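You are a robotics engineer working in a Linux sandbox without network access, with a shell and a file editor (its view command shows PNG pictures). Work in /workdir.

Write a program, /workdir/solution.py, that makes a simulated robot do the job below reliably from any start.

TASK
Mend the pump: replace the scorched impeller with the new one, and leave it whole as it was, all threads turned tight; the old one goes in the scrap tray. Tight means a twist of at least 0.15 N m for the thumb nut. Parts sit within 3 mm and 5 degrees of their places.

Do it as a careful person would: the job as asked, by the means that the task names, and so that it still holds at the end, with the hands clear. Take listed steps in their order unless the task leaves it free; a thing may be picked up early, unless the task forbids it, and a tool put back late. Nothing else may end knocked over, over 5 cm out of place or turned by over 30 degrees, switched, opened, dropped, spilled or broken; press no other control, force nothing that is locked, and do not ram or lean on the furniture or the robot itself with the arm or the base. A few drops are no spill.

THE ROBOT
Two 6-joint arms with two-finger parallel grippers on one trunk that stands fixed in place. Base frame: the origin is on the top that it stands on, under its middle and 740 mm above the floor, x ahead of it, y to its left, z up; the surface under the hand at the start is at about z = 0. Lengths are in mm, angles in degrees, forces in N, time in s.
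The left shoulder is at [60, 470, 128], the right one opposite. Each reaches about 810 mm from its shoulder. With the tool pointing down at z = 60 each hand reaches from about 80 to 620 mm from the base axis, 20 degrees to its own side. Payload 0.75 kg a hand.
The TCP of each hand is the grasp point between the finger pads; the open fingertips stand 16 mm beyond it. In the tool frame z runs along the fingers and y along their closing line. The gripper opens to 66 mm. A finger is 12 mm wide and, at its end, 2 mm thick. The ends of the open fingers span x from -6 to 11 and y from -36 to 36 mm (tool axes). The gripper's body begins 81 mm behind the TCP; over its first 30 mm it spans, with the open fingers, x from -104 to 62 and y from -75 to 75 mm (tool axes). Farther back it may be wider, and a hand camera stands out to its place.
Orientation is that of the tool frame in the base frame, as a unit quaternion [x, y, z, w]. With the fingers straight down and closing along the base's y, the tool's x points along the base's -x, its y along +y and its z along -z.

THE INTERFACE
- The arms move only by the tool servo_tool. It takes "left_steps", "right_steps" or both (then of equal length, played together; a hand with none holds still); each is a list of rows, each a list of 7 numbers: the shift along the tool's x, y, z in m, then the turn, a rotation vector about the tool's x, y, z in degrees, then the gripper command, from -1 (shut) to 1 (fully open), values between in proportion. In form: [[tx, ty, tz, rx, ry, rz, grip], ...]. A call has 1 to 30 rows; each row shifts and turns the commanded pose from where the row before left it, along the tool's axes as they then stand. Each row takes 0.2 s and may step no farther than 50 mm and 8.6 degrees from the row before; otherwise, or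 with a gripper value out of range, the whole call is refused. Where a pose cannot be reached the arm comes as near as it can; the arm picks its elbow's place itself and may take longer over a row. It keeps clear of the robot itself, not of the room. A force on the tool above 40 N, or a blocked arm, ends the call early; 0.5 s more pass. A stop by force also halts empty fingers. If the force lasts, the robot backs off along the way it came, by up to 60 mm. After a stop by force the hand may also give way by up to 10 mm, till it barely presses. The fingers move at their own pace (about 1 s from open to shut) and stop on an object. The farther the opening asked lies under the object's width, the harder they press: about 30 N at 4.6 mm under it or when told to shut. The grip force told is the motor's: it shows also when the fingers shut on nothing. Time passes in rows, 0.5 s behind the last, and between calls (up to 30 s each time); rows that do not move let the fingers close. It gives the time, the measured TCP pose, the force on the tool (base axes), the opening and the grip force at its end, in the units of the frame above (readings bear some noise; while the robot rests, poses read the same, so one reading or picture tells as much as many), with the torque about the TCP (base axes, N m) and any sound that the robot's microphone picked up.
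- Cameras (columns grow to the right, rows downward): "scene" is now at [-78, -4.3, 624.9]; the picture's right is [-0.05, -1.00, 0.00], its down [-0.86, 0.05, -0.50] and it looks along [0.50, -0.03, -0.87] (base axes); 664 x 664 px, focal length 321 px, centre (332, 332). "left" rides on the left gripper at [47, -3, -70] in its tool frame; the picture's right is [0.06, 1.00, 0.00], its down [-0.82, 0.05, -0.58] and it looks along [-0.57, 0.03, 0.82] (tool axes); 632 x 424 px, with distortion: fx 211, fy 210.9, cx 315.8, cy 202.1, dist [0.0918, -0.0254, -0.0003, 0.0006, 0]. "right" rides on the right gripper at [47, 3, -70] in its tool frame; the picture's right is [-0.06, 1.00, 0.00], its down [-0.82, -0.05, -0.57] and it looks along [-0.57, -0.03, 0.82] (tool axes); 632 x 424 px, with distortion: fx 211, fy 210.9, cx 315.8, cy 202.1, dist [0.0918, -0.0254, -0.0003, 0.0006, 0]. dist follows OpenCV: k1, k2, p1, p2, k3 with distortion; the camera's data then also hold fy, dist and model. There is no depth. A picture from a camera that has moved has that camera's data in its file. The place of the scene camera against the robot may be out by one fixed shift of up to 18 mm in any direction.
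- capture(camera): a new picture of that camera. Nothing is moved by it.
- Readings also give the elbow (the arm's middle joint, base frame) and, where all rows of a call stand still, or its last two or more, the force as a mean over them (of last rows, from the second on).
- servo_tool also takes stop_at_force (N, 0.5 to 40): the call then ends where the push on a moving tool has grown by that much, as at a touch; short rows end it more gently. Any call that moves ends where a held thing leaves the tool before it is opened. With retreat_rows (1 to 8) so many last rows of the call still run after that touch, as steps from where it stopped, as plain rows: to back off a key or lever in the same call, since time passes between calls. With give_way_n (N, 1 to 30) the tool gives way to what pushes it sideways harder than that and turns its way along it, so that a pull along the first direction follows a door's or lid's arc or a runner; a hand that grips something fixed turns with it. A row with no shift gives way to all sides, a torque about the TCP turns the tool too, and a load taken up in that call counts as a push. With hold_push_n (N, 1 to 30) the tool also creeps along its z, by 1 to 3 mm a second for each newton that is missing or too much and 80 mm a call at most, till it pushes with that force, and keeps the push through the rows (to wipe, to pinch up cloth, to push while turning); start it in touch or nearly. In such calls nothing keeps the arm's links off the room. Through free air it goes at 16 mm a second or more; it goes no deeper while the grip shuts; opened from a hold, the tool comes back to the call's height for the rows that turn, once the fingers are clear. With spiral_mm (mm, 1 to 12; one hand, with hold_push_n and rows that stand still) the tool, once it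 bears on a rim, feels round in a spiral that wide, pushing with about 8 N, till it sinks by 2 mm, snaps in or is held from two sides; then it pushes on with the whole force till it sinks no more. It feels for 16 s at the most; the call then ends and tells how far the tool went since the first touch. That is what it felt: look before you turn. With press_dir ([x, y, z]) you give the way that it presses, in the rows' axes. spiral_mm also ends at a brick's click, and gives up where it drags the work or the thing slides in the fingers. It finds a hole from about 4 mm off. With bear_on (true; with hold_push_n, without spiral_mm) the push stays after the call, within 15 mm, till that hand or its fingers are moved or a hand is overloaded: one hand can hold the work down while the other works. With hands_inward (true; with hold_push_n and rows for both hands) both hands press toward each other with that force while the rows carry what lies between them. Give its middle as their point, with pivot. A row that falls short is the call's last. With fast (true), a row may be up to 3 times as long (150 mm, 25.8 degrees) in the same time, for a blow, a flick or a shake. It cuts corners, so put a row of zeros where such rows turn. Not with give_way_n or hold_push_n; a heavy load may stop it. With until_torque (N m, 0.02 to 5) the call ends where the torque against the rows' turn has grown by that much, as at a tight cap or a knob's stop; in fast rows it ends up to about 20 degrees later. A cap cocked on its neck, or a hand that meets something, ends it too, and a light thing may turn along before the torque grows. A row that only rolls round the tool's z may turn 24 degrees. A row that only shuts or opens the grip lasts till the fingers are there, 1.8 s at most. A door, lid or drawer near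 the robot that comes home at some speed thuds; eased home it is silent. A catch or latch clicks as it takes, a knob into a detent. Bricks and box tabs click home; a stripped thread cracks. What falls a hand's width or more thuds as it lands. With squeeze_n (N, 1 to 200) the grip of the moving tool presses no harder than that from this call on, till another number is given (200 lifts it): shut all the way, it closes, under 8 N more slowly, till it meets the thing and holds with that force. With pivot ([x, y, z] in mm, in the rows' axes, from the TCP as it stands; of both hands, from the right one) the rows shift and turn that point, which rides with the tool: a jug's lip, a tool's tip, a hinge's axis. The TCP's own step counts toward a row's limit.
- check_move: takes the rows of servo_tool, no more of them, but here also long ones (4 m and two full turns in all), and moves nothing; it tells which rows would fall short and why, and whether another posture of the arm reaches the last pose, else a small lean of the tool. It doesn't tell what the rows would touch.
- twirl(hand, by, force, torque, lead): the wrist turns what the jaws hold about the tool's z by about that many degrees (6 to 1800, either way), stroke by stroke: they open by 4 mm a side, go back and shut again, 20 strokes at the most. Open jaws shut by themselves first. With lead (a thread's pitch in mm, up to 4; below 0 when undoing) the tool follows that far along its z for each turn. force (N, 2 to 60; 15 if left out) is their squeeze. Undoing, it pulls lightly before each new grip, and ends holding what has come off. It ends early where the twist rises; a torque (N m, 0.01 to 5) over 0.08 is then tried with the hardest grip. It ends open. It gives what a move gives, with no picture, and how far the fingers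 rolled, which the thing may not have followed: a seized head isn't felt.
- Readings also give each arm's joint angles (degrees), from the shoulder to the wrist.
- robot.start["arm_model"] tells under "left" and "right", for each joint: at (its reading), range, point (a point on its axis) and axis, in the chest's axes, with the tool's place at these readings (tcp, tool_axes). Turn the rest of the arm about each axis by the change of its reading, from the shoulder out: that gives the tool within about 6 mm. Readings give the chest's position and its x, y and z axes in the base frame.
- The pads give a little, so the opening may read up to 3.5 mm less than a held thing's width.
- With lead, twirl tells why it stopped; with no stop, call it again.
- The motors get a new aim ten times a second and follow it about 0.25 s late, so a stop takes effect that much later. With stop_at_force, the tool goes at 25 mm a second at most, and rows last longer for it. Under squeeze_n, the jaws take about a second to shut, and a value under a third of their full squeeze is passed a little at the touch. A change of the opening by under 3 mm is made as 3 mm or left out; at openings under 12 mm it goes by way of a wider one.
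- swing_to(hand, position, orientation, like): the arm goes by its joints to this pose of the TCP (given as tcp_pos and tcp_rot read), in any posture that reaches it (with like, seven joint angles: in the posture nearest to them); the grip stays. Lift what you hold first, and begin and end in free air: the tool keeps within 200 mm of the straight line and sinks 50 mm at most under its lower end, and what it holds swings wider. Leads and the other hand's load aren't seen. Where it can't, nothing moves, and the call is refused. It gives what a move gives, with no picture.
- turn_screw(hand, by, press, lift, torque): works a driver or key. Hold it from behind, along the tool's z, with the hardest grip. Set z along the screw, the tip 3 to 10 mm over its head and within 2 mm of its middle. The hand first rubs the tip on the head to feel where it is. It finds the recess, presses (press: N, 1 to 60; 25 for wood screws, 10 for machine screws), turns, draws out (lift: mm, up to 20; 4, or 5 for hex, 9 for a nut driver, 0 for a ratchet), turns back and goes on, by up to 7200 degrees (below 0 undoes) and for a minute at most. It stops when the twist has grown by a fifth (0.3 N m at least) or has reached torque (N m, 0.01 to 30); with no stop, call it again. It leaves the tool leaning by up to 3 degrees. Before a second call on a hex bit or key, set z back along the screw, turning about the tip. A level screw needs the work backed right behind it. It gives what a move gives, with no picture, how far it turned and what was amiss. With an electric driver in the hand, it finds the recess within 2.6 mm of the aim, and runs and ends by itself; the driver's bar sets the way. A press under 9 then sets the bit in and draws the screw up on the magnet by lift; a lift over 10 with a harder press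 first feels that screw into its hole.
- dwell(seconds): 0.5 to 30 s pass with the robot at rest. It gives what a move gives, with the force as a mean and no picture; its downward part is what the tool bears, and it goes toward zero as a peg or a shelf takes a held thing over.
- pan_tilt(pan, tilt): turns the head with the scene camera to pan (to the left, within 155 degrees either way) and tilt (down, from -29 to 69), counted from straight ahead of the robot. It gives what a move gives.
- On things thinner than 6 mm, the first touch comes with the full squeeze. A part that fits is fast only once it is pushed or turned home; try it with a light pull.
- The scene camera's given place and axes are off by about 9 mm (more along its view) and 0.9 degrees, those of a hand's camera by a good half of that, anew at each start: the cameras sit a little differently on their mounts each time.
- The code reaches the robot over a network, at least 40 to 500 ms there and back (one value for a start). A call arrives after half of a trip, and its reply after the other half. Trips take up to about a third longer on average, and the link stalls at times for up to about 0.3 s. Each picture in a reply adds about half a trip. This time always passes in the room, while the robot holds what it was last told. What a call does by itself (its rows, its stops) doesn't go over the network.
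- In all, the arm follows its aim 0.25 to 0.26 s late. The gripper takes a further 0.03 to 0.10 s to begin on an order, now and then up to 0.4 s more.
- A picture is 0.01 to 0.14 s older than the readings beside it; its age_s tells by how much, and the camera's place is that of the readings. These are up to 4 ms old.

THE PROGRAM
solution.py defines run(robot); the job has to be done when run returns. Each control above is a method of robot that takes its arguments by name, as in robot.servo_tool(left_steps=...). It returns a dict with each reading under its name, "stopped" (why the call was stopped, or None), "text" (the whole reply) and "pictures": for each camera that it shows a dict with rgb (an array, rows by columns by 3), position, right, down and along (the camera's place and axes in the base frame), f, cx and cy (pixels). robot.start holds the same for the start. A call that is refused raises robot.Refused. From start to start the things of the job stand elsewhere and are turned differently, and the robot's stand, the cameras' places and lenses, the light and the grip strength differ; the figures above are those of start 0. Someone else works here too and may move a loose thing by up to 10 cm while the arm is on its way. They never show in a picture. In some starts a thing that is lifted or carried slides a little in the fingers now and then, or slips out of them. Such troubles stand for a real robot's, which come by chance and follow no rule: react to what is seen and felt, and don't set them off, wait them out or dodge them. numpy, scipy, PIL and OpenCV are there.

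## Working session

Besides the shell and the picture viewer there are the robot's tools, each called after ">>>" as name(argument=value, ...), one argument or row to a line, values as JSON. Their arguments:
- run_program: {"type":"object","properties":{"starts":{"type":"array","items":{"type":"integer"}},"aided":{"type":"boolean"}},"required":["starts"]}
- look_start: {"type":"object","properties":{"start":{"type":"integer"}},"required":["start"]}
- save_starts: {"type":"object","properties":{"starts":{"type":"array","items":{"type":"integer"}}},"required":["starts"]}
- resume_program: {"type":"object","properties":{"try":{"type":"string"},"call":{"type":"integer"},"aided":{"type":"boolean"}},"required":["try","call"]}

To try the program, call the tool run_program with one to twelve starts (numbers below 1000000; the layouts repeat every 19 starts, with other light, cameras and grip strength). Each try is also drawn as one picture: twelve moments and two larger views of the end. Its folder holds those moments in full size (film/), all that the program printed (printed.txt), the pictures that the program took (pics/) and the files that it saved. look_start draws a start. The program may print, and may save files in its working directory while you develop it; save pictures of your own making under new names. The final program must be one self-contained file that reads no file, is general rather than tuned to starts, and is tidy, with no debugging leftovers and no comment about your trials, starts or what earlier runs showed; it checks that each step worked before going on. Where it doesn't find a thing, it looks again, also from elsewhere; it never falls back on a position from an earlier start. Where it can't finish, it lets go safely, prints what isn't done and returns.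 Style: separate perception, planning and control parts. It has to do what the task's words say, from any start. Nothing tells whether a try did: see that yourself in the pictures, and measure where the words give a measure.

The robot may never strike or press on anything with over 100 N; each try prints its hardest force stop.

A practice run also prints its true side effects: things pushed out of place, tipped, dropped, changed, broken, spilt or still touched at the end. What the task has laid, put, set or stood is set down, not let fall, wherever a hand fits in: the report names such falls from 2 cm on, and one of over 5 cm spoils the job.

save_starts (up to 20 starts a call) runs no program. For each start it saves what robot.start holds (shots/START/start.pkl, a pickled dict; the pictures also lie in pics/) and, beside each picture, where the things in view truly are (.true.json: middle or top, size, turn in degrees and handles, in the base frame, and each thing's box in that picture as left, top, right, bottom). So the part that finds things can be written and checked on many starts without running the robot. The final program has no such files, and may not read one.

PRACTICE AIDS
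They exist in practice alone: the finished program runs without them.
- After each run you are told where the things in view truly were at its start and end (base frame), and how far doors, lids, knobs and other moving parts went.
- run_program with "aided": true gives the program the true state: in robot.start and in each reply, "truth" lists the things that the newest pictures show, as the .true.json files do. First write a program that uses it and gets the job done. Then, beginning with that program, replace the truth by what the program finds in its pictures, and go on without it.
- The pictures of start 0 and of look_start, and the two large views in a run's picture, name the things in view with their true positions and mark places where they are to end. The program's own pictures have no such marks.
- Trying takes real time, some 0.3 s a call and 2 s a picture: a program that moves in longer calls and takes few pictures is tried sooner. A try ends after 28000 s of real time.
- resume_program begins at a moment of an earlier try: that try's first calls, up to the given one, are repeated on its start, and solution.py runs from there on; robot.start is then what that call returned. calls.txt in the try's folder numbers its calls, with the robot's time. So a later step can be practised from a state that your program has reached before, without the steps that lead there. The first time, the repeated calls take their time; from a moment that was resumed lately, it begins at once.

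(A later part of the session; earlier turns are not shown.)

```bash
cd /workdir; cat src/4_control.py
```

```text
# ========================================================================================= control

class Arm:
    """The kinematics of one arm, for its six joints that move. Joint angles are in radians."""

    MOVING = [0, 1, 3, 4, 5, 6]

    def __init__(self, start, side):
        model, chest = start['arm_model'][side], np.array(start['chest position'])
        self.side = side
        self.home = np.radians(model['at'])[self.MOVING]
        self.limits = np.radians(model['range'])[self.MOVING]
        self.limits[4, 0] = np.radians(15)      # the wrist stays bent, away from its singular posture
        self.points = np.array(model['point'])[self.MOVING] + chest
        self.axes = unit(np.array(model['axis'])[self.MOVING])
        self.span = np.linalg.norm(np.diff(self.points[[1, 2, 4]], axis=0), axis=1).sum()
        self.tool = make(Rotation.from_matrix(np.transpose(model['tool_axes'])).as_matrix(), model['tcp'] + chest)

    def forward(self, q):
        """The tool's pose and its Jacobian."""
        T, axes, points = np.eye(4), [], []
        for axis, point, angle in zip(self.axes, self.points, q - self.home):
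            axes.append(T[:3, :3] @ axis)
            points.append(apply(T, point))
            R = rot(axis * angle)
            T = T @ make(R, point - R @ point)
        T = T @ self.tool
        return T, np.vstack([np.cross(axes, T[:3, 3] - points).T, np.transpose(axes)])

    def pose(self, q):
        return self.forward(q)[0]

    def _miss(self, q, T):
        pose, J = self.forward(q)
        return np.r_[T[:3, 3] - pose[:3, 3], rotvec(T[:3, :3] @ pose[:3, :3].T)], J

    def inverse(self, T, q, joints=6):
        """The joint angles near q that come closest to pose T or, with three joints, to its place."""
        weight = np.array([1, 1, 1, 200, 200, 200.])[:joints]
        for _ in range(30):
            miss, J = self._miss(q, T)
            J = J[:joints, :joints] * weight[:, None]
            step = np.linalg.solve(J.T @ J + np.eye(joints), J.T @ (miss[:joints] * weight))
            q = q + np.pad(step, (0, 6 - joints)) * .3 / max(.3, abs(step).max())
            if abs(step).max() < 1e-6:
                break
        return q

    def in_range(self, T, q):
        """The joint angles near q for pose T. Rather than run to its end, the wrist lets the tool lean."""
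        q = self.inverse(T, q)
        kept = np.clip(q, *(self.limits + np.radians([2, -2])).T)
        return q if np.array_equal(kept, q) else self.inverse(T, kept, joints=3)

    def nears_mast(self, T):
        shoulder, wrist = self.points[0], apply(T @ inv(self.tool), self.points[4])
        return np.hypot(*np.linspace(shoulder, wrist, 20)[:, :2].T).min() < 80

    def solve(self, T):
        """Joint angles for T in the usual posture, and how many degrees the joints have to spare."""
        q = self.inverse(T, self.home)
        q[5] = (q[5] + np.pi) % (2 * np.pi) - np.pi
        if abs(offset(self.pose(q), T)).max() > .5 or self.nears_mast(T):
            return q, np.full(6, -1.)
        return q, np.degrees(np.minimum(q - self.limits[:, 0], self.limits[:, 1] - q))

    def measured(self, reply):
        """The joint angles, sharpened by the finer reading of the tool's pose."""
        q = np.radians(reply[self.side + '_joint angles'])[self.MOVING]
        T = make(Rotation.from_quat(reply[self.side + '_tcp_rot']).as_matrix(), reply[self.side + '_tcp_pos'])
        miss, J = self._miss(q, T)
        weight = 1 / np.array([.05, .05, .05, 6e-4, 6e-4, 6e-4]) ** 2
        return q + np.linalg.solve(J.T @ (J * weight[:, None]) + np.eye(6) / 6e-4 ** 2, J.T @ (weight * miss))


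class Hand:
    """Moves one hand, and makes up for its soft, sticking joints and for the errors of its readings.

    read is the tool's pose as the motors tell it and aim the pose commanded; pose is where the
    fingers truly are, as last corrected by sight.
    """

    SLACK = np.radians([.18, 1., .42, .13, .18, .15])      # each joint trails its aim by this much
    SAG = np.radians([0, -.65, .2, 0, -.1, 0])             # and needs this lead to bear the arm
    JITTER = np.radians([.08, .15, .18, .1, .13, .12])     # and ends a move this far off
    JOINT_SETS = [np.array(s, bool) for s in itertools.product((0, 1), repeat=6)][1:]
    OPEN = 66.
    FULL_SQUEEZE = 200

    def __init__(self, robot, side):
        self.robot, self.side, self.arm = robot, side, Arm(robot.start, side)
        self.outward = 1 if side == 'left' else -1
        self.load = self.hold = None        # the thing in the fingers and its pose in the tool's frame
        self.heard = ''
        self._note(robot.start)
        self.aim, self.bias, self.gap_order = self.read, self.SAG, self.OPEN
        self.mount = inv(self.read) @ View(robot.start['pictures'][side]).pose
        self.shift, self.turn = np.zeros(3), np.eye(3)
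        self.calibrated = self.parked = False

    @property
    def pose(self):
        return make(self.turn @ self.read[:3, :3], self.read[:3, 3] + self.shift)

    @property
    def load_pose(self):
        return self.pose @ self.hold

    @property
    def blocked(self):
        return abs(self.force[2]) > 9 or np.hypot(*self.force[:2]) > 13

    def _as_read(self, T):
        return make(self.turn.T @ T[:3, :3], T[:3, 3] - self.shift)

    def correct(self, pose):
        """Takes this to be where the tool truly is."""
        self.shift, self.turn = pose[:3, 3] - self.read[:3, 3], pose[:3, :3] @ self.read[:3, :3].T

    def spare(self, T):
        """How many degrees each joint has to spare at pose T; below zero if T is out of reach."""
        return self.arm.solve(self._as_read(T))[1]

    def reaches(self, *poses):
        return all(self.spare(T).min() > 6 for T in poses)

    def roll_to(self, T):
        """By how many degrees the wrist has to roll to get to pose T."""
        return abs(np.degrees(self.arm.solve(self._as_read(T))[0][5] - self.q[5]))

    def look(self, hide_fingers=True):
        view = View(self.robot.capture(camera=self.side)['pictures'][self.side])
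        view.pose = self.pose @ self.mount
        if hide_fingers:
            view.hide_fingers(self.pose, self.gap)
        return view

    def calibrate(self):
        """Finds how the camera sits against the fingers, from pictures of them at three gaps."""
        sights = []
        for gap in (14, 40, self.OPEN):
            self.grip(gap)
            view = self.look(hide_fingers=False)
            view.pose = self.mount
            sights.append((view, self.gap))
        fingers = find_fingers(sights)
        self.calibrated = fingers.holds(.6)
        if self.calibrated:
            self.mount = inv(fingers.pose) @ self.mount

    def _note(self, reply):
        self.q = self.arm.measured(reply)
        self.read = self.arm.pose(self.q)
        self.gap = reply[self.side + '_finger_gap']
        self.force = np.array(reply[self.side + '_wrist_force'])
        self.twist = reply[self.side + '_torque'][2]
        self.heard += ''.join(line for line in reply['text'].split('\n') if line.startswith('heard'))

    def _send(self, rows, **options):
        """Plays rows of (shift, turn, gap) in the tool's axes. Gives False if a stop on torque ended them."""
        self.parked = False
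        for first in range(0, len(rows), 30):
            steps, aim = [], self.aim
            for shift, turn, gap in rows[first:first + 30]:
                steps.append([float(x) for x in (*np.round(np.divide(shift, 1000), 4), *turn, gap / 33 - 1)])
                aim = aim @ make(rot(np.radians(turn)), shift)
            try:
                reply = self.robot.servo_tool(**{self.side + '_steps': steps}, **options)
            except self.robot.Refused as refusal:
                raise Mishap(f'a move was refused: {refusal}')
            self._note(reply)
            cut_short = reply['stopped'] or 'out of reach' in reply['text']
            self.aim, self.bias = (self.read, self.SAG) if cut_short else (aim, self.bias)
            if self.load and self.gap < min(self.load.part.gaps) - 6:
                lost, self.load = self.load, None
                lost.pose = self.pose @ self.hold
                raise Slip(lost)
            if cut_short and 'until_torque' in options:
                return False
            if cut_short:
                raise Mishap(f'the {self.side} arm was stopped: {reply["stopped"] or "out of reach"}')
        return True

    def _play(self, aims):
        rows, aim = [], self.aim
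        for goal in aims:
            for T in between(aim, goal, 45, 8):
                step = inv(aim) @ T
                shift, turn = np.round(step[:3, 3], 1), np.round(np.degrees(rotvec(step[:3, :3])), 2)
                rows.append((shift, turn, self.gap_order))
                aim = aim @ make(rot(np.radians(turn)), shift)
        self._send(rows)

    def route(self, T, step=20):
        """The poses on the straight way to T, with the wrist rolling within its range."""
        goal, spare = self.arm.solve(self._as_read(T))
        if spare.min() < 2:
            raise Mishap(f'the {self.side} arm cannot reach its goal')
        start, way = self.pose[:3, 3], T[:3, 3] - self.pose[:3, 3]
        turn = max(np.degrees(abs(goal - self.q)[[0, 3, 4, 5]].max()), np.linalg.norm(offset(self.pose, T)[3:]))
        n = int(np.ceil(max(np.linalg.norm(way) / step, turn / 7, 1)))
        return [make(self.turn @ self.arm.pose(self.q + t * (goal - self.q))[:3, :3], start + t * way)
                for t in np.arange(1, n + 1) / n]

    def follow(self, poses, free=True):
        """Runs through the poses, each joint's aim leading by its slack. free: nothing will be touched."""
        path = [self.q]
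        for T in poses:
            path.append(self.arm.in_range(self._as_read(T), path[-1]))
        aims, lead = [], np.zeros(6)
        for i in range(1, len(path)):
            ahead = path[min(i + 1, len(poses))] - path[i - 1]
            lead = np.where(abs(ahead) > 2e-4, np.sign(ahead) * self.SLACK, lead)
            if i == 1 and len(poses) > 1:
                aims.append(self.arm.pose(path[0] + self.bias + .8 * lead))
            aims.append(self.arm.pose(path[i] + self.bias + lead))
        self._play(aims)
        if free:
            self.bias = self.bias + .3 * np.clip(path[-1] - self.q, -.03, .03)

    def move(self, T, step=20, free=True):
        self.follow(self.route(T, step), free)

    def settle(self, T, tolerance, tries=10):
        """Nudges the joints that help most, till the tool is at T within the tolerance or is blocked."""
        scale = np.repeat(tolerance, [2, 1, 2, 1])
        for _ in range(tries):
            if self.blocked or within(offset(self.pose, T), tolerance):
                break
            miss = offset(self.read, self._as_read(T)) / scale
            J = self.arm.forward(self.q)[1] * (np.repeat([1, 180 / np.pi], 3) / scale)[:, None]
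            options = []
            for joints in self.JOINT_SETS:
                step = np.zeros(6)
                step[joints] = np.linalg.lstsq(J[:, joints], miss, rcond=None)[0]
                left_over = ((miss - J @ step) ** 2).sum() + .3 * ((J * self.JITTER)[:, joints] ** 2).sum()
                options.append((left_over, step))
            step = min(options, key=lambda option: option[0])[1]
            goal = self.q + step
            self._play([self.arm.pose(goal + self.bias + .8 * np.sign(step) * self.SLACK)])
            self.bias = self.bias + .5 * np.clip(goal - self.q, -.02, .02)

    def push(self, shift, turn=(0, 0, 0)):
        """Shifts the aim and turns it about the load's foot. Gives how far the tool followed in height."""
        before, R = self.pose[2, 3], rot(np.radians(turn))
        lever = self.pose[:3, 3] - self.load_pose[:3, 3] if self.load else np.zeros(3)
        self._play([make(R @ self.aim[:3, :3], self.aim[:3, 3] + shift + R @ lever - lever)])
        return abs(self.pose[2, 3] - before)

    def relax(self):
        """Takes the aim back to where the tool is, so that it presses on nothing."""
        self._play([self.arm.pose(self.q + self.bias)])

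    def roll(self, steps, **options):
        """Rolls about the tool's axis by steps of (angle, gap)."""
        done = self._send([((0, 0, 0), (0, 0, angle), gap) for angle, gap in steps], **options)
        self.gap_order = steps[-1][1]
        return done

    def grip(self, gap, squeeze=FULL_SQUEEZE):
        self.roll([(0, gap)], squeeze_n=squeeze)

    def release(self, opening):
        self.relax()
        self.load = None
        self.grip(opening)
```

```bash
cd /workdir; cat src/5_planning.py
```

```text
# ======================================================================================== planning

FALLEN = 35             # a thing that leans by more has fallen over
STRAIGHT = 20           # a grip that slants by less will do for fitting a thing
HUB_OPENING = 30        # the fingers' gap around an impeller's hub
HUB_SQUEEZE = 10        # N; squeezed hard, fingers may wedge between the vanes
TOUCH = 2.5             # N beyond the arm's friction


@dataclass(eq=False)
class Thing:
    """A loose thing: on its seat in the pump's frame, or else last seen at pose."""
    part: Part
    seat: np.ndarray = None
    pose: np.ndarray = None
    hub_grips: int = 0      # how often it was taken by its hub, which is of no use for fitting it


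class Block(NamedTuple):
    """An obstacle: a rectangle, widened by a radius, that reaches up to a top and may lean along its x."""
    pose: np.ndarray
    top: float
    radius: float = 0
    half: tuple = (0, 0)
    lean: float = 0

    def distances(self, points):
        out = abs(apply(inv(upright(self.pose)), points)[:, :2] - points[:, 2:] * [self.lean, 0]) - self.half
        return np.hypot(*np.maximum(out, 0).T) + np.minimum(out.max(1), 0) - self.radius

    def under(self, place):
        return self.distances(place[None, :3, 3])[0] < 0


@dataclass
class World:
    """What is known of the bench."""
    walls: list                     # blocks that the hand must keep off
    pump: np.ndarray = None
    mat: np.ndarray = None
    mat_half: np.ndarray = None
    clutter: np.ndarray = None      # points of the mat's level that are better kept away from
    snags: list = field(default_factory=list)       # where the fingertips were in grips that failed
    nuts: list = field(default_factory=lambda: [Thing(NUT, seat) for seat in NUT_SEATS])
    housing: Thing = field(default_factory=lambda: Thing(HOUSING, HOUSING_SEAT))
    old: Thing = field(default_factory=lambda: Thing(OLD_IMPELLER, IMPELLER_SEAT))
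    new: Thing = field(default_factory=lambda: Thing(NEW_IMPELLER))
    tray: Thing = field(default_factory=lambda: Thing(TRAY))

    @property
    def things(self):
        return [*self.nuts, self.housing, self.old, self.new, self.tray]

    def pose_of(self, thing):
        return thing.pose if thing.seat is None else self.pump @ thing.seat

    def inset(self, points):
        """How far the points lie inside the mat."""
        return (self.mat_half - abs(apply(inv(self.mat), points)[..., :2])).min(-1)

    def from_clutter(self, points):
        return cKDTree(self.clutter).query(points[..., :2])[0]

    def avoid(self, point):
        self.clutter = np.vstack([self.clutter, point[:2]])

    def pump_shape(self, unsure=None):
        """The motor with all that sits on it; the edges of the unsure thing are left out."""
        shape = Shape().join(MOTOR, at())
        for thing in self.things:
            if thing.seat is not None:
                shape.join(thing.part.shape, thing.seat, edges=thing is not unsure)
        return shape

    def blocks(self, *ignored):
        blocks = [Block(self.pump, 25, half=(55, 70)), Block(self.pump @ at(y=-30), 58, half=(24, 30)),
                  Block(self.pump, 89, 36), *(Block(self.pump @ at(*stud), STUD_TOP, 9) for stud in STUDS)]
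        for thing in self.things:
            pose = self.pose_of(thing)
            if pose is None or thing in ignored:
                continue
            top = apply(pose, thing.part.hull)[:, 2].max()
            if thing.part is HOUSING and tilt_of(pose) < FALLEN:
                blocks += [Block(pose, top, 14), Block(pose, top - 29, 56),
                           Block(pose @ at(x=-50), top - 32, half=(18, 10))]
            elif thing.part is TRAY:
                blocks += [Block(pose @ at(side * x, side * y), top, half=(60 - x, 48 - y))
                           for x, y in ((58, 0), (0, 46)) for side in (1, -1)]
            else:
                blocks.append(Block(thing.part.stood(pose), top, thing.part.radius))
        return blocks

    def landing(self, thing):
        """Where a thing comes down if it falls straight from its pose."""
        place = thing.part.stood(thing.pose)
        tops = [block.top for block in self.blocks(thing) if block.under(place)]
        return at(*place[:2, 3], min(max(tops, default=MAT_Z), place[2, 3]))

    def note_leaflet(self):
        """Walls off all that lies behind the mat, but for the widest stretch where the bench is seen to be bare."""
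        ys = np.arange(-700, 701, 10)
        bare = self.from_clutter(apply(self.mat, [[self.mat_half[0] + 60, y, 0] for y in ys])) < 8
        ends = np.r_[ys[0], ys[~bare], ys[-1]]
        widest = np.diff(ends).argmax()
        self.walls += [Block(self.mat @ at(self.mat_half[0] + 114, y), 2000, half=(100, 525), lean=.7)
                       for y in (ends[widest] - 500, ends[widest + 1] + 500)]

    def within_bounds(self, point):
        """Whether a loose thing may lie here: on the mat or near it, but not in a wall."""
        return self.inset(point) > -130 and clearance(point[None], self.walls) > 0

    def may_lie(self, view, thing, pose):
        """Whether what the view shows at this pose can be the thing: it is neither in the bench nor in a wall."""
        hull = apply(pose, thing.part.hull)
        return (hull[:, 2].min() > -15 and clearance(hull, self.walls) > -10
                and not self.twin_in_sight(view, thing, pose))

    def twin_in_sight(self, view, thing, pose):
        """Whether another thing of its kind is known to be in the view's line of sight to this pose."""
        pixel = view.project(apply(pose, thing.part.centre))
        twins = [self.pose_of(other) for other in self.things if other is not thing and other.part is thing.part]
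        centres = [apply(T, thing.part.centre) for T in twins if T is not None]
        return any(np.linalg.norm(view.on_level(pixel, centre[2])[0] - centre) < 18 for centre in centres)

    def in_tray(self, thing):
        return thing.pose is not None and self.tray.pose is not None and bool(
            np.all(abs(apply(inv(self.tray.pose) @ thing.pose, thing.part.centre)[:2]) < (42, 30)))


def tool_at(height, yaw):
    """The tool pointing down, with its fingertips at this height."""
    return at(z=height + TIP, yaw=yaw) @ np.diag([-1., 1, -1, 1])


def fingertips(gap):
    return np.array([[PAD[0], side * (gap / 2 + 1), TIP] for side in (1, -1)])


def gripper_points(gap):
    """Points on the outside of the gripper, in the tool's frame."""
    points = []
    for back in range(0, 97, 8):
        widths = np.clip([-2.5 - .38 * back, PAD[0], 9.5 + .25 * back], -28, 28)
        sides = np.outer((1, -1), (gap / 2, gap / 2 + min(2 + .43 * back, 27))).ravel()
        points += itertools.product(widths, sides, [TIP - back])
    points += itertools.product((-25, 0, 25), np.linspace(-77, 77, 11), [-80])
    points += itertools.product((38, 50, 62), (-10, 10), [-72])
    points += itertools.product(np.linspace(-115, -45, 6), (-30, -10, 10, 30), (-100, -150))
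    return np.vstack([points, circle(45, 12) + [0, 0, -200]])


def hand_points(hand):
    points = gripper_points(hand.gap)
    if hand.load:
        points = np.vstack([points, apply(hand.hold, hand.load.part.hull)])
    return points


def clearance(points, blocks):
    return min((np.maximum(block.distances(points), points[:, 2] - block.top).min() for block in blocks),
               default=np.inf)


def lift_needed(points, blocks, margin=18, floor=40):
    lifts = [floor - points[:, 2].min()]
    for block in blocks:
        over = block.distances(points) < margin + 6
        if over.any():
            lifts.append(block.top + margin - points[over, 2].min())
    return max(lifts)


def plan_way(hand, goal, blocks):
    """Poses that lead to the goal over all blocks, and no higher than that takes."""
    poses, points = [hand.pose, *hand.route(goal)], hand_points(hand)
    lowest = min(hand.pose[2, 3], goal[2, 3])
    heights = np.array([max(lowest, T[2, 3] + lift_needed(apply(T, points), blocks)) for T in poses])
    heights[[0, -1]] = np.maximum(heights[[0, -1]], [hand.pose[2, 3], goal[2, 3]])
    steps = np.arange(len(poses))
    heights = (heights - 22 * abs(steps[:, None] - steps)).max(1)
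    way = [raised(T, z - T[2, 3]) for T, z in zip(poses, heights)]
    rise = between(hand.pose, way[0], 12, 7) if heights[0] > hand.pose[2, 3] + 1 else []
    drop = between(way[-1], goal, 12, 7) if heights[-1] > goal[2, 3] + 1 else []
    return rise + way[1:] + drop


def over_mat(tool, gap):
    """How far the hand keeps off the mat, even if it leans a few degrees more than is known."""
    points = gripper_points(gap)
    return (apply(tool, points)[:, 2] - MAT_Z - .13 * (TIP - points[:, 2])).min()


def pick_pose(hand, world, options, points, blocks, lift, extra_costs=None, least_room=-12):
    """Of the tool's poses, the one to take: within reach, as clear of the blocks as may be and with little roll.

    It has to be within reach when drawn back by lift, too. Gives its index, or None.
    """
    walls, costs = world.walls, {}
    for i, T in enumerate(options):
        room = min(clearance(apply(backed(T, h), points), blocks + walls) for h in (0, lift))
        if room > least_room and clearance(apply(T, points), walls) > 0 and hand.reaches(T, backed(T, lift)):
            extra = 0 if extra_costs is None else extra_costs[i]
            costs[i] = 30 * max(0, 18 - room) + hand.roll_to(T) / 3 + 3 * max(0, 25 - hand.spare(T)[5]) + extra
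    return min(costs, key=costs.get, default=None)


def hover_lift(part):
    """How far over its grip the hand stands to look at a part."""
    return part.height - part.hold + 32


def most_level(pose, grips):
    """Those grips in which the fingers close most nearly on a level line."""
    slopes = np.array([abs((pose @ grip)[2, 1]) for grip in grips])
    return list(itertools.compress(grips, slopes < slopes.min() + .1))


def slanted_grips(part, pose):
    """Grips from all sides, for a part that has fallen over or is hemmed in, with the fingers clear of the mat."""
    lying, grips = part.laid(pose), [grip for grip in part.hub if over_mat(pose @ grip, HUB_OPENING) > 0]
    for handle in part.handles:
        for grip in most_level(pose, handle):
            rise = max(0, 1.5 - over_mat(lying @ grip, part.opening))
            if rise < 4.5:
                grips.append(inv(lying) @ raised(lying @ grip, rise))
    return grips


def by_hub(part, grip):
    return any(grip is other for other in part.hub)


def opening_for(part, grip):
    return HUB_OPENING if by_hub(part, grip) else part.opening


def snag_cost(world, tips):
    """The risk that the fingertips come down on a peg or a rail or, where they go beside the mat, on its edge."""
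    beside = tips[:, 2] < MAT_Z - 3
    return np.where(beside, 60 * (18 + world.inset(tips)), 10 * (18 - world.from_clutter(tips))).clip(0).max()


def grip_room(world, thing, grip):
    return clearance(apply(thing.pose @ grip, gripper_points(thing.part.opening)), world.blocks(thing))


def hovers(hand, part, tool):
    """Whether the hand stands ready to move in to this pose of the tool."""
    return within(offset(backed(hand.pose, -hover_lift(part)), tool), (12, 15, 14, 20))


def grip_cost(hand, world, thing, grip):
    """Grips from straight above are best: across an impeller's vanes, and with the camera over the housing's outlet.

    At a loose thing the risk of snagging counts too, and the grip for which the hand stands ready is favoured.
    """
    part, hub = thing.part, by_hub(thing.part, grip)
    turn = np.arctan2(-grip[0, 1], grip[1, 1]) * 360 / part.symmetry
    cost = 250 * (1 + thing.hub_grips) if hub else 4 * skew_of(grip) + part.fuss * (1 - np.cos(turn))
    if thing.seat is not None:
        return cost
    tips = apply(thing.pose @ grip, fingertips(opening_for(part, grip)))
    risk = 0 if hub else snag_cost(world, tips)
    risk += 20 * sum(max(0, 10 - np.linalg.norm(tips - snag, axis=1).min()) for snag in world.snags)
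    return cost + risk - 100 * hovers(hand, part, thing.pose @ grip)


def plan_grip(hand, world, thing):
    """The tool's pose in the thing's frame for gripping it, or None. It slants only where it has to."""
    part, pose, loose = thing.part, world.pose_of(thing), thing.seat is None

    def best(grips):
        costs = [grip_cost(hand, world, thing, grip) for grip in grips]
        i = pick_pose(hand, world, [pose @ grip for grip in grips], gripper_points(part.opening),
                      world.blocks(thing) if loose else [], hover_lift(part), costs)
        return None if i is None else grips[i]

    straight = []
    if tilt_of(pose) < FALLEN:
        straight = most_level(pose, [tool_at(part.hold, yaw) for yaw in part.yaws]) + list(part.hub if loose else [])
    grip = best(straight)
    if loose and (grip is None or grip_room(world, thing, grip) < 4):
        return best(straight + slanted_grips(part, pose))
    return grip


def plan_taking(hands, world, thing):
    """The hand that is to take a loose thing and its grip, or None.

    It is the first of the hands, unless only the other one has a straight grip or room for its fingers.
    """
    options = []
    for handovers, hand in enumerate(hands):
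        grip = plan_grip(hand, world, thing)
        if grip is not None:
            cost = handovers + 1.5 * (skew_of(grip) > STRAIGHT) + .3 * max(0, 6 - grip_room(world, thing, grip))
            options.append((cost, hand, grip))
            if cost < 1:
                break
    return min(options, key=lambda option: option[0])[1:] if options else None


def plan_put(hand, world, places, blocks):
    """Of the places for the hand's load, the one to take, or None."""
    tools, points = [T @ inv(hand.hold) for T in places], gripper_points(hand.load.part.opening)
    best = pick_pose(hand, world, tools, points, blocks, 60, least_room=3)
    return None if best is None else places[best]


def plan_discard(hand, world, floor, blocks):
    """How to put the load on a floor with the tool pointing down, whichever way up it then lies. Or None."""
    part = hand.load.part
    held = tool_at(0, 0) @ hand.hold
    lying = part.laid(shifted(held, -apply(held, part.centre)), 0)
    return plan_put(hand, world, [T @ lying for T in turns_of(floor, 90)], blocks)


def plan_set_down(hand, world, spot, blocks):
    """How to put the load on a spot of the mat: upright, or as nearly so as the hand can turn it. Or None."""
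    part, grip = hand.load.part, inv(hand.hold)
    for lean in np.arange(0, max(skew_of(grip), 1), 5):
        leaning = part.laid(make(rot(np.radians(lean) * unit(np.cross([0, 0, 1], grip[:3, 2]) + 1e-9)), 0), 0)
        if skew_of(grip) < FALLEN or over_mat(spot @ leaning @ grip, part.opening) > -1:
            place = plan_put(hand, world, [T @ leaning for T in turns_of(spot, 30)], blocks)
            if place is not None:
                return place
    return None


def giving_way(force, limit=3):
    """The shift that eases a sideways force."""
    return .3 * beyond(force[:2], limit)


def plan_push(part, miss, force, home):
    """The next shift and turn of a load on its way down to a seat, which it misses by this offset.

    Where it bears on a rim it is kept there lightly and drawn across the middle, till it drops in.
    """
    bears = force[2] > TOUCH
    if miss[2] < part.entry - 5:
        sideways = giving_way(force)
    else:
        sideways = .4 * beyond(force[:2], 5) - (unit(miss[:2]) if bears else .5 * miss[:2])
    if bears and not home:
        down = np.clip(.4 * (2.5 * TOUCH - force[2]), -2, 1.5)
    else:
        down = 1 if -1 < miss[2] - part.entry < 4 and np.hypot(*miss[:2]) > .8 else 3
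    return [*sideways, -down], -.3 * beyond(miss[3:], .5)


def turns_of(pose, step):
    return [pose @ at(yaw=yaw) for yaw in range(0, 360, step)]


def ease(hand, poses):
    """How easily the hand gets to the poses of its TCP, pointing down: the least joint reserve."""
    return min(hand.spare(make(tool_at(0, 0)[:3, :3], T[:3, 3]))[:5].min() for T in poses)


def parking_spots(world, thing, hands):
    """Free spots on the mat within easy reach of all these hands, the best first: roomy and near the pump.

    Nuts leave the best spot for the housing free.
    """
    part, blocks = thing.part, world.blocks(thing)
    if part is NUT and world.housing.seat is not None:
        reserved = next(parking_spots(world, world.housing, hands), None)
        blocks += [] if reserved is None else [Block(reserved, 0, HOUSING.radius)]
    grid = np.mgrid[-world.mat_half[0]:world.mat_half[0]:10, -world.mat_half[1]:world.mat_half[1]:10]
    spots = apply(world.mat, np.pad(grid.reshape(2, -1).T, ((0, 0), (0, 1))))
    if world.tray.pose is not None:
        blocks.append(Block(world.tray.pose, 0, half=(60, 48)))
    for hand in hands:
        spots = spots[np.hypot(*(spots - hand.arm.points[0])[:, :2].T) < hand.arm.span]
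    inset = world.inset(spots) - part.radius
    room = np.min([block.distances(spots) for block in blocks], 0) - part.radius
    tidy = world.from_clutter(spots) - part.radius
    from_pump = np.hypot(*(spots - world.pump[:3, 3])[:, :2].T)
    wishes = (inset, 40), (room, 42), (tidy, max(25, 50 - part.radius)), (from_pump, 150)
    cost = from_pump + 20 * sum(np.maximum(0, wanted - value) for value, wanted in wishes)
    given = []
    for margin, reserve in ((0, 20), (0, 10), (-.25 * part.radius, 10)):
        for i in np.argsort(cost):
            spot = at(*spots[i])
            if min(inset[i], room[i] - 10, tidy[i] - 4) < margin or any(apart(spot, other) < 50 for other in given):
                continue
            if all(ease(hand, [raised(spot, part.hold + TIP + h) for h in (0, 70)]) > reserve for hand in hands):
                given.append(spot)
                yield spot
```

```bash
cd /workdir; sed -n 1,370p src/6_job.py
```

```text
# ========================================================================================= the job

ROUGH, FINE = (1., 1.5, 1.2, 2.), (.55, .8, .8, 1.)
STROKE = 96             # the roll of one stroke on a nut
SNAG = 9                # a pull of so many N is more than a loose part takes
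HEAVY = 16              # a little more than this pull lifts the motor
PRESS = 32              # more than any push fit takes
TIGHT = .25             # N m beyond the wrist's friction


class Bench:
    """Finds, takes, carries and puts things, and keeps the world up to date."""

    def __init__(self, robot):
        self.robot, self.hands = robot, [Hand(robot, 'left'), Hand(robot, 'right')]
        mast, shoulders = Block(at(), 2000, 45), [Block(at(*hand.arm.points[0]), 2000, 85) for hand in self.hands]
        self.world = World([mast, *shoulders])
        self.scene_shift = np.zeros(3)

    # ---- getting about

    def travel(self, hand, goal, *ignored):
        hand.follow(plan_way(hand, goal, self.world.blocks(hand.load, *ignored)))

    def rest(self, hand):
        if hand.parked:
            return
        goal = at(270, 390 * hand.outward) @ tool_at(230, 0)
        if self.world.pump is None:
            hand.move(goal)
        else:
            self.travel(hand, goal)
        hand.parked = True

    def engage(self, hand):
        """Clears the bench for this hand. Before its first work it is calibrated on the pump."""
        for other in self.hands:
            if other is not hand:
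                self.rest(other)
        if not hand.calibrated:
            self.calibrate(hand)
            self.hover_over_pump(hand)

    def calibrate(self, hand):
        for roll in (0, 50, -100):
            if roll:
                hand.move(hand.pose @ at(yaw=roll))
            hand.calibrate()
            if hand.calibrated:
                return
        raise Trouble(f'the {hand.side} camera does not make out its fingers')

    def hover_over_pump(self, hand):
        """Looks at the pump from above, or from as near as the hand gets, and corrects the hand by it."""
        top = max(block.top for block in self.world.blocks())
        views = [at(*self.world.pump[:2, 3]) @ at(y=hand.outward * aside) @ tool_at(top + height, yaw)
                 for aside in (0, 60, 120, 180) for height in (45, 25) for yaw in (0, 180, 30, -30)]
        for view in itertools.islice(filter(hand.reaches, views), 0, 8, 2):
            self.travel(hand, view)
            if self.fix(hand, hand.look(), leeway=70):
                return
        raise PumpLost('the pump is not seen from above')

    # ---- seeing

    def scene(self):
        view = View(self.robot.capture(camera='scene')['pictures']['scene'])
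        view.pose = shifted(view.pose, self.scene_shift)
        return view

    def head_turns(self):
        """Scene views, one after the other, each with the head turned elsewhere."""
        yield self.scene()
        for pan, tilt in ((0, 58), (25, 55), (-25, 55), (0, 58)):
            self.robot.pan_tilt(pan=pan, tilt=tilt)
            yield self.scene()

    def survey(self):
        """Finds mat, pump, tray and new impeller, and gives the hand that suits the pump best."""
        world = self.world
        for hand in self.hands:
            self.rest(hand)
        for view in self.head_turns():
            mat = find_mat(view)
            if mat:
                world.mat, world.mat_half = mat
                pump = find_pump(view, world.pump_shape(), lambda point: world.inset(point) > 0)
                if pump.holds(.5, 60):
                    break
        else:
            raise Trouble('the pump is not found')
        world.pump = at(*pump.pose[:2, 3], 0, yaw_of(pump.pose))
        hand = max(self.hands, key=lambda h: ease(h, [raised(world.pump @ seat, 70) for seat in NUT_SEATS]))
        self.engage(hand)
        world.pump = rightly_turned(hand.look(), world.pump_shape(), world.pump)
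        world.pump = shifted(world.pump, -hand.shift * [1, 1, 0])
        hand.shift = hand.shift * [0, 0, 1]
        self.scene_shift = world.pump[:3, 3] - pump.pose[:3, 3]
        view.pose = shifted(view.pose, self.scene_shift)
        world.mat, world.mat_half = find_mat(view)
        view.hide(world.pump_shape(), world.pump)
        world.clutter = clutter(view)
        world.note_leaflet()
        for thing in (world.tray, world.new):
            thing.pose = next(iter(self.candidates(view, thing)), None)
        return hand

    def relocate_pump(self):
        """Looks for the pump all around its last place."""
        world = self.world
        for hand in self.hands:
            self.rest(hand)
        for view in self.head_turns():
            fit = find_pump_near(view, world.pump_shape(), world.pump)
            if fit.holds(.5, 40):
                top = view.on_level(view.project(apply(fit.pose, MOTOR_CENTRE)), MOTOR_CENTRE[2])[0]
                pump = at(*top[:2], 0, yaw_of(fit.pose))
                if not within(offset(pump, world.pump), (15, 1, 1, 6)):
                    world.pump = pump
                return
        raise Trouble('the pump is not found')

    def fix(self, hand, view, unsure=None, leeway=0):
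        """Corrects the hand's pose, and the view's, by the pump in the view."""
        shape, pump = self.world.pump_shape(unsure), self.world.pump
        fits = [track_pump(view, shape, pump, leeway)]
        if not leeway and not fits[0].holds(.6, 40):
            fits.append(track_pump(view, shape, pump, 30))
        fits = [fit for fit in fits if fit.holds(.5, 30)]
        if fits:
            hand.correct(pump @ inv(best_of(fits).pose) @ hand.pose)
            view.pose = hand.pose @ hand.mount
        return bool(fits)

    def see_pump(self, hand, unsure=None, leeway=0):
        view = self.see_load(hand) if hand.load else hand.look()
        if not self.fix(hand, view, unsure, leeway):
            raise PumpLost('the pump is not seen clearly')
        return view

    def see_load(self, hand):
        """Measures how the load sits in the fingers. Gives the view, with the load masked."""
        view, part = hand.look(), hand.load.part
        fit = track_part(view, part, hand.load_pose, (2, 3, 3, 3))
        slid = [at(z=depth) for depth in np.arange(0, part.height - part.hold, 5)]
        swung = [at(*PAD) @ pitched(angle) @ at(*-PAD) for angle in range(-60, 61, 12)]
        for moves, good in ((slid, .65), (swung, .55)):
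            if not fit.holds(good):
                seeds = [hand.pose @ move @ hand.hold for move in moves]
                fit = best_of([fit, *(track_part(view, part, T, (6, 6, 15, 15), leeway=20) for T in seeds)])
        if not fit.holds(.45):
            raise Askew(hand)
        hand.hold = inv(hand.pose) @ fit.pose
        view.hide(part.shape, fit.pose)
        return view

    def candidates(self, view, thing):
        """Where the view shows the thing's colour, on the mat or on top of something; the likeliest first."""
        world, part = self.world, thing.part
        blocks = [] if thing.pose is None else world.blocks(thing)
        places = [T for block in blocks for T in colour_places(view, part, block.top) if block.under(T)]
        view.hide(world.pump_shape(), world.pump)
        places += [T for T in colour_places(view, part) if world.within_bounds(T[:3, 3])]
        last = world.pump if thing.pose is None else thing.pose
        return sorted((T for T in places if not world.twin_in_sight(view, thing, T)),
                      key=lambda T: apart(T, last) - 2 * min(0, world.inset(T[:3, 3])))

    def spot(self, hand, thing, hint=None):
        """Looks for a loose thing from where the hand is: by its colour, at its last place and at the hinted one.

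        Notes its pose if it is found.
        """
        view, part = self.see_load(hand) if hand.load else hand.look(), thing.part
        if apart(hand.pose, self.world.pump) < 70:
            self.fix(hand, view)
        seen = view.hidden.copy()
        places = self.candidates(view, thing)[:5]
        view.hidden = seen
        for guess in (thing.pose, hint):
            if guess is not None and all(apart(place, guess) > 15 for place in places):
                places.append(part.stood(guess))
        best = tracked = Fit()
        if thing.pose is not None and (tilt_of(thing.pose) > FALLEN or not view.looks_down_on(thing.pose)):
            tracked = track_part(view, part, thing.pose, (6, 6, 8, 8), leeway=30)
        found = (find_part(view, part, place) for place in places if view.looks_down_on(place))
        for fit in itertools.chain(found, [tracked]):
            fit = best_of([fit, tracked])
            if convinces(view, part, fit) and self.world.may_lie(view, thing, fit.pose):
                best = best_of([best, fit])
                if best.holds(.8):
                    break
        if best.count:
            thing.pose = best.pose
        return best.count > 0

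    def search(self, thing):
        """Finds a thing that is not where it was: by the scene camera, then from above."""
        world = self.world
        for hand in self.hands:
            if not hand.load:
                self.rest(hand)
        last = world.pump if thing.pose is None else thing.pose
        grid = [world.mat @ at(x, y) for x in (-160, -50, 60, 170) for y in range(-300, 301, 150)]
        grid += [world.pump @ seat for seat in NUT_SEATS]
        places = self.candidates(self.scene(), thing)[:4] + sorted([last, *grid], key=lambda T: apart(T, last))
        for place in places:
            hand = next((h for h in self.hands if h.load), None) or max(self.hands, key=lambda h: ease(h, [place]))
            self.engage(hand)
            height = MAT_Z + thing.part.height + 55 + thing.part.radius
            views = [at(*place[:2, 3]) @ tool_at(height, yaw) for yaw in range(0, 360, 45)]
            blocks = world.blocks(hand.load)
            views = [raised(T, max(0, lift_needed(apply(T, hand_points(hand)), blocks))) for T in views]
            best = pick_pose(hand, world, views, hand_points(hand), [], 0)
            if best is not None:
                self.travel(hand, views[best])
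                if self.spot(hand, thing, place):
                    return
        raise Trouble(f'the {thing.part.name} is not found')

    # ---- taking and putting

    def close_in(self, hand, thing, grip, watch):
        """Brings the open fingers round the thing; watch() looks and updates what is known.

        A loose thing yields to the fingers, so there the looks may disagree by more, the more of them it takes.
        """
        part = thing.part
        for back, tolerance in ((min(part.height - part.hold + 6, 30), ROUGH), (0, FINE)):
            def goal():
                return self.world.pose_of(thing) @ backed(grip, back)

            hand.move(goal(), step=4)
            snags = 0
            for looks in itertools.count():
                hand.settle(goal(), tolerance)
                snags += hand.blocked
                if hand.blocked or not back:
                    hand.relax()
                watch()
                slack = 2 + looks if thing.seat is None and not snags else 2
                if within(offset(hand.pose, goal()), slack * np.array(tolerance)):
                    break
                if snags > 1 or looks > 3:
                    raise Mishap(f'the fingers do not get round the {part.name}')

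    @staticmethod
    def shut_on(hand, thing, squeeze=Hand.FULL_SQUEEZE):
        hand.grip(0, squeeze)
        if all(abs(hand.gap - gap) > 3 for gap in thing.part.gaps):
            raise Mishap(f'the fingers shut to {hand.gap} mm on the {thing.part.name}')

    def carry(self, hand, thing, tool):
        """Notes that the thing is in the fingers, which gripped it at this pose of the tool."""
        hand.load, hand.hold = thing, inv(tool) @ self.world.pose_of(thing)
        thing.seat = thing.pose = None

    def reach_on_pump(self, hand, thing, grip):
        self.engage(hand)
        hand.grip(thing.part.opening)
        self.travel(hand, raised(self.world.pose_of(thing) @ grip, hover_lift(thing.part)))
        self.see_pump(hand, leeway=40)

    def choose_grip(self, thing, preferred):
        hands = sorted(self.hands, key=lambda hand: hand is not preferred)
        for look_first in (thing.pose is None, True):
            if look_first:
                self.search(thing)
            choice = plan_taking(hands, self.world, thing)
            if choice:
                return choice
        raise Trouble(f'the {thing.part.name} is out of reach')

    def pick_up(self, thing, preferred):
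        """Takes a loose thing from the bench, with the preferred hand if it can. Gives the hand."""
        world, part = self.world, thing.part
        for _ in range(8):
            hand, grip = self.choose_grip(thing, preferred)
            self.engage(hand)
            if hand.gap_order != part.opening:
                hand.grip(part.opening)
            self.travel(hand, thing.pose @ backed(grip, hover_lift(part)), thing)
            if not self.spot(hand, thing):
                self.search(thing)
                continue
            grip = plan_grip(hand, world, thing)
            if grip is not None and hovers(hand, part, thing.pose @ grip):
                break
        else:
            raise Mishap(f'the {part.name} does not stay put')

        def watch():
            view = hand.look()
            fit = track_part(view, part, thing.pose, (4, 4, 4, 5), leeway=10)
            if not fit.holds(.4):
                raise Mishap(f'the {part.name} is no longer between the fingers')
            thing.pose = levelled(view, part, fit).pose

        opening = opening_for(part, grip)
        if hand.gap_order != opening:
            hand.grip(opening)
        try:
            self.close_in(hand, thing, grip, watch)
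            self.shut_on(hand, thing, HUB_SQUEEZE if by_hub(part, grip) else hand.FULL_SQUEEZE)
        except Mishap:
            world.snags.extend(apply(thing.pose @ grip, fingertips(opening)))
            raise
        thing.hub_grips += by_hub(part, grip)
        self.carry(hand, thing, hand.pose)
        hand.move(raised(hand.pose, 30), step=6)
        self.see_load(hand)
        return hand

    def fetch(self, thing, hands, any_grip=False):
        """Gets a loose thing into one of these hands, in its usual grip from above unless any grip will do.

        It is put down and taken anew if it has to be turned up, gripped otherwise or handed over.
        """
        for _ in range(8):
            hand = next((h for h in self.hands if h.load is thing), None) or self.pick_up(thing, hands[0])
            usual = skew_of(hand.hold) <= STRAIGHT and abs(hand.gap - thing.part.gaps[0]) < 5
            if hand in hands and (usual or any_grip):
                return hand
            self.park(hand, hand if hand in hands else hands[0])
        raise Trouble(f'the {thing.part.name} cannot be taken by its top')

    @staticmethod
    def lower(hand, limit):
        """Lowers the load till it bears, or else to the limit. Gives whether it bears."""
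        free = [hand.force[2]]
        while hand.load_pose[2, 3] > limit and len(free) < 100:
            if hand.push([0, 0, -2.5]) < 1.5 and hand.force[2] > np.median(free) + 3:
                return True
            free.append(min(hand.force[2], np.median(free) + 2))
        return False

    def set_down(self, hand, place):
        """Lowers the load onto its place, lets go, rises and sees how it lies.

        A load that is put down leaning may swing in the fingers, and is then hardly felt to bear.
        """
        thing, part = hand.load, hand.load.part
        hand.move(raised(place, 12) @ inv(hand.hold), step=5)
        if not self.lower(hand, place[2, 3] - 25) and tilt_of(place) < 10:
            raise Mishap(f'the {part.name} finds nothing to stand on')
        if hand.load_pose[2, 3] > place[2, 3] + 10:
            self.world.avoid(place[:3, 3])
            raise Mishap(f'something lies where the {part.name} is to go')
        thing.pose = hand.load_pose
        hand.release(part.opening)
        hand.move(raised(hand.pose, hover_lift(part)), step=6)
        if not self.spot(hand, thing):
            self.search(thing)

    def park(self, hand, taker=None):
        """Puts the load on a free spot of the mat, for this hand or for another taker."""
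        world, thing = self.world, hand.load
        groups = [[hand]] if taker in (None, hand) else [[hand, taker], [taker], [hand]]
        spots = (spot for hands in groups for spot in parking_spots(world, thing, hands))
        places = (plan_set_down(hand, world, spot, world.blocks(thing)) for spot in spots)
        place = next((T for T in places if T is not None), None)
        if place is None:
            raise Trouble(f'there is no spot to put the {thing.part.name} down')
        self.travel(hand, raised(place, 32) @ inv(hand.hold))
        with contextlib.suppress(Askew):
            self.see_load(hand)
        self.set_down(hand, place)

    def insert(self, hand, seat, depth, force=-np.inf):
        """Lowers the load, guided by pictures, till it is at most depth over its seat and bears with the force."""
        part, goal = hand.load.part, self.world.pump @ seat
```

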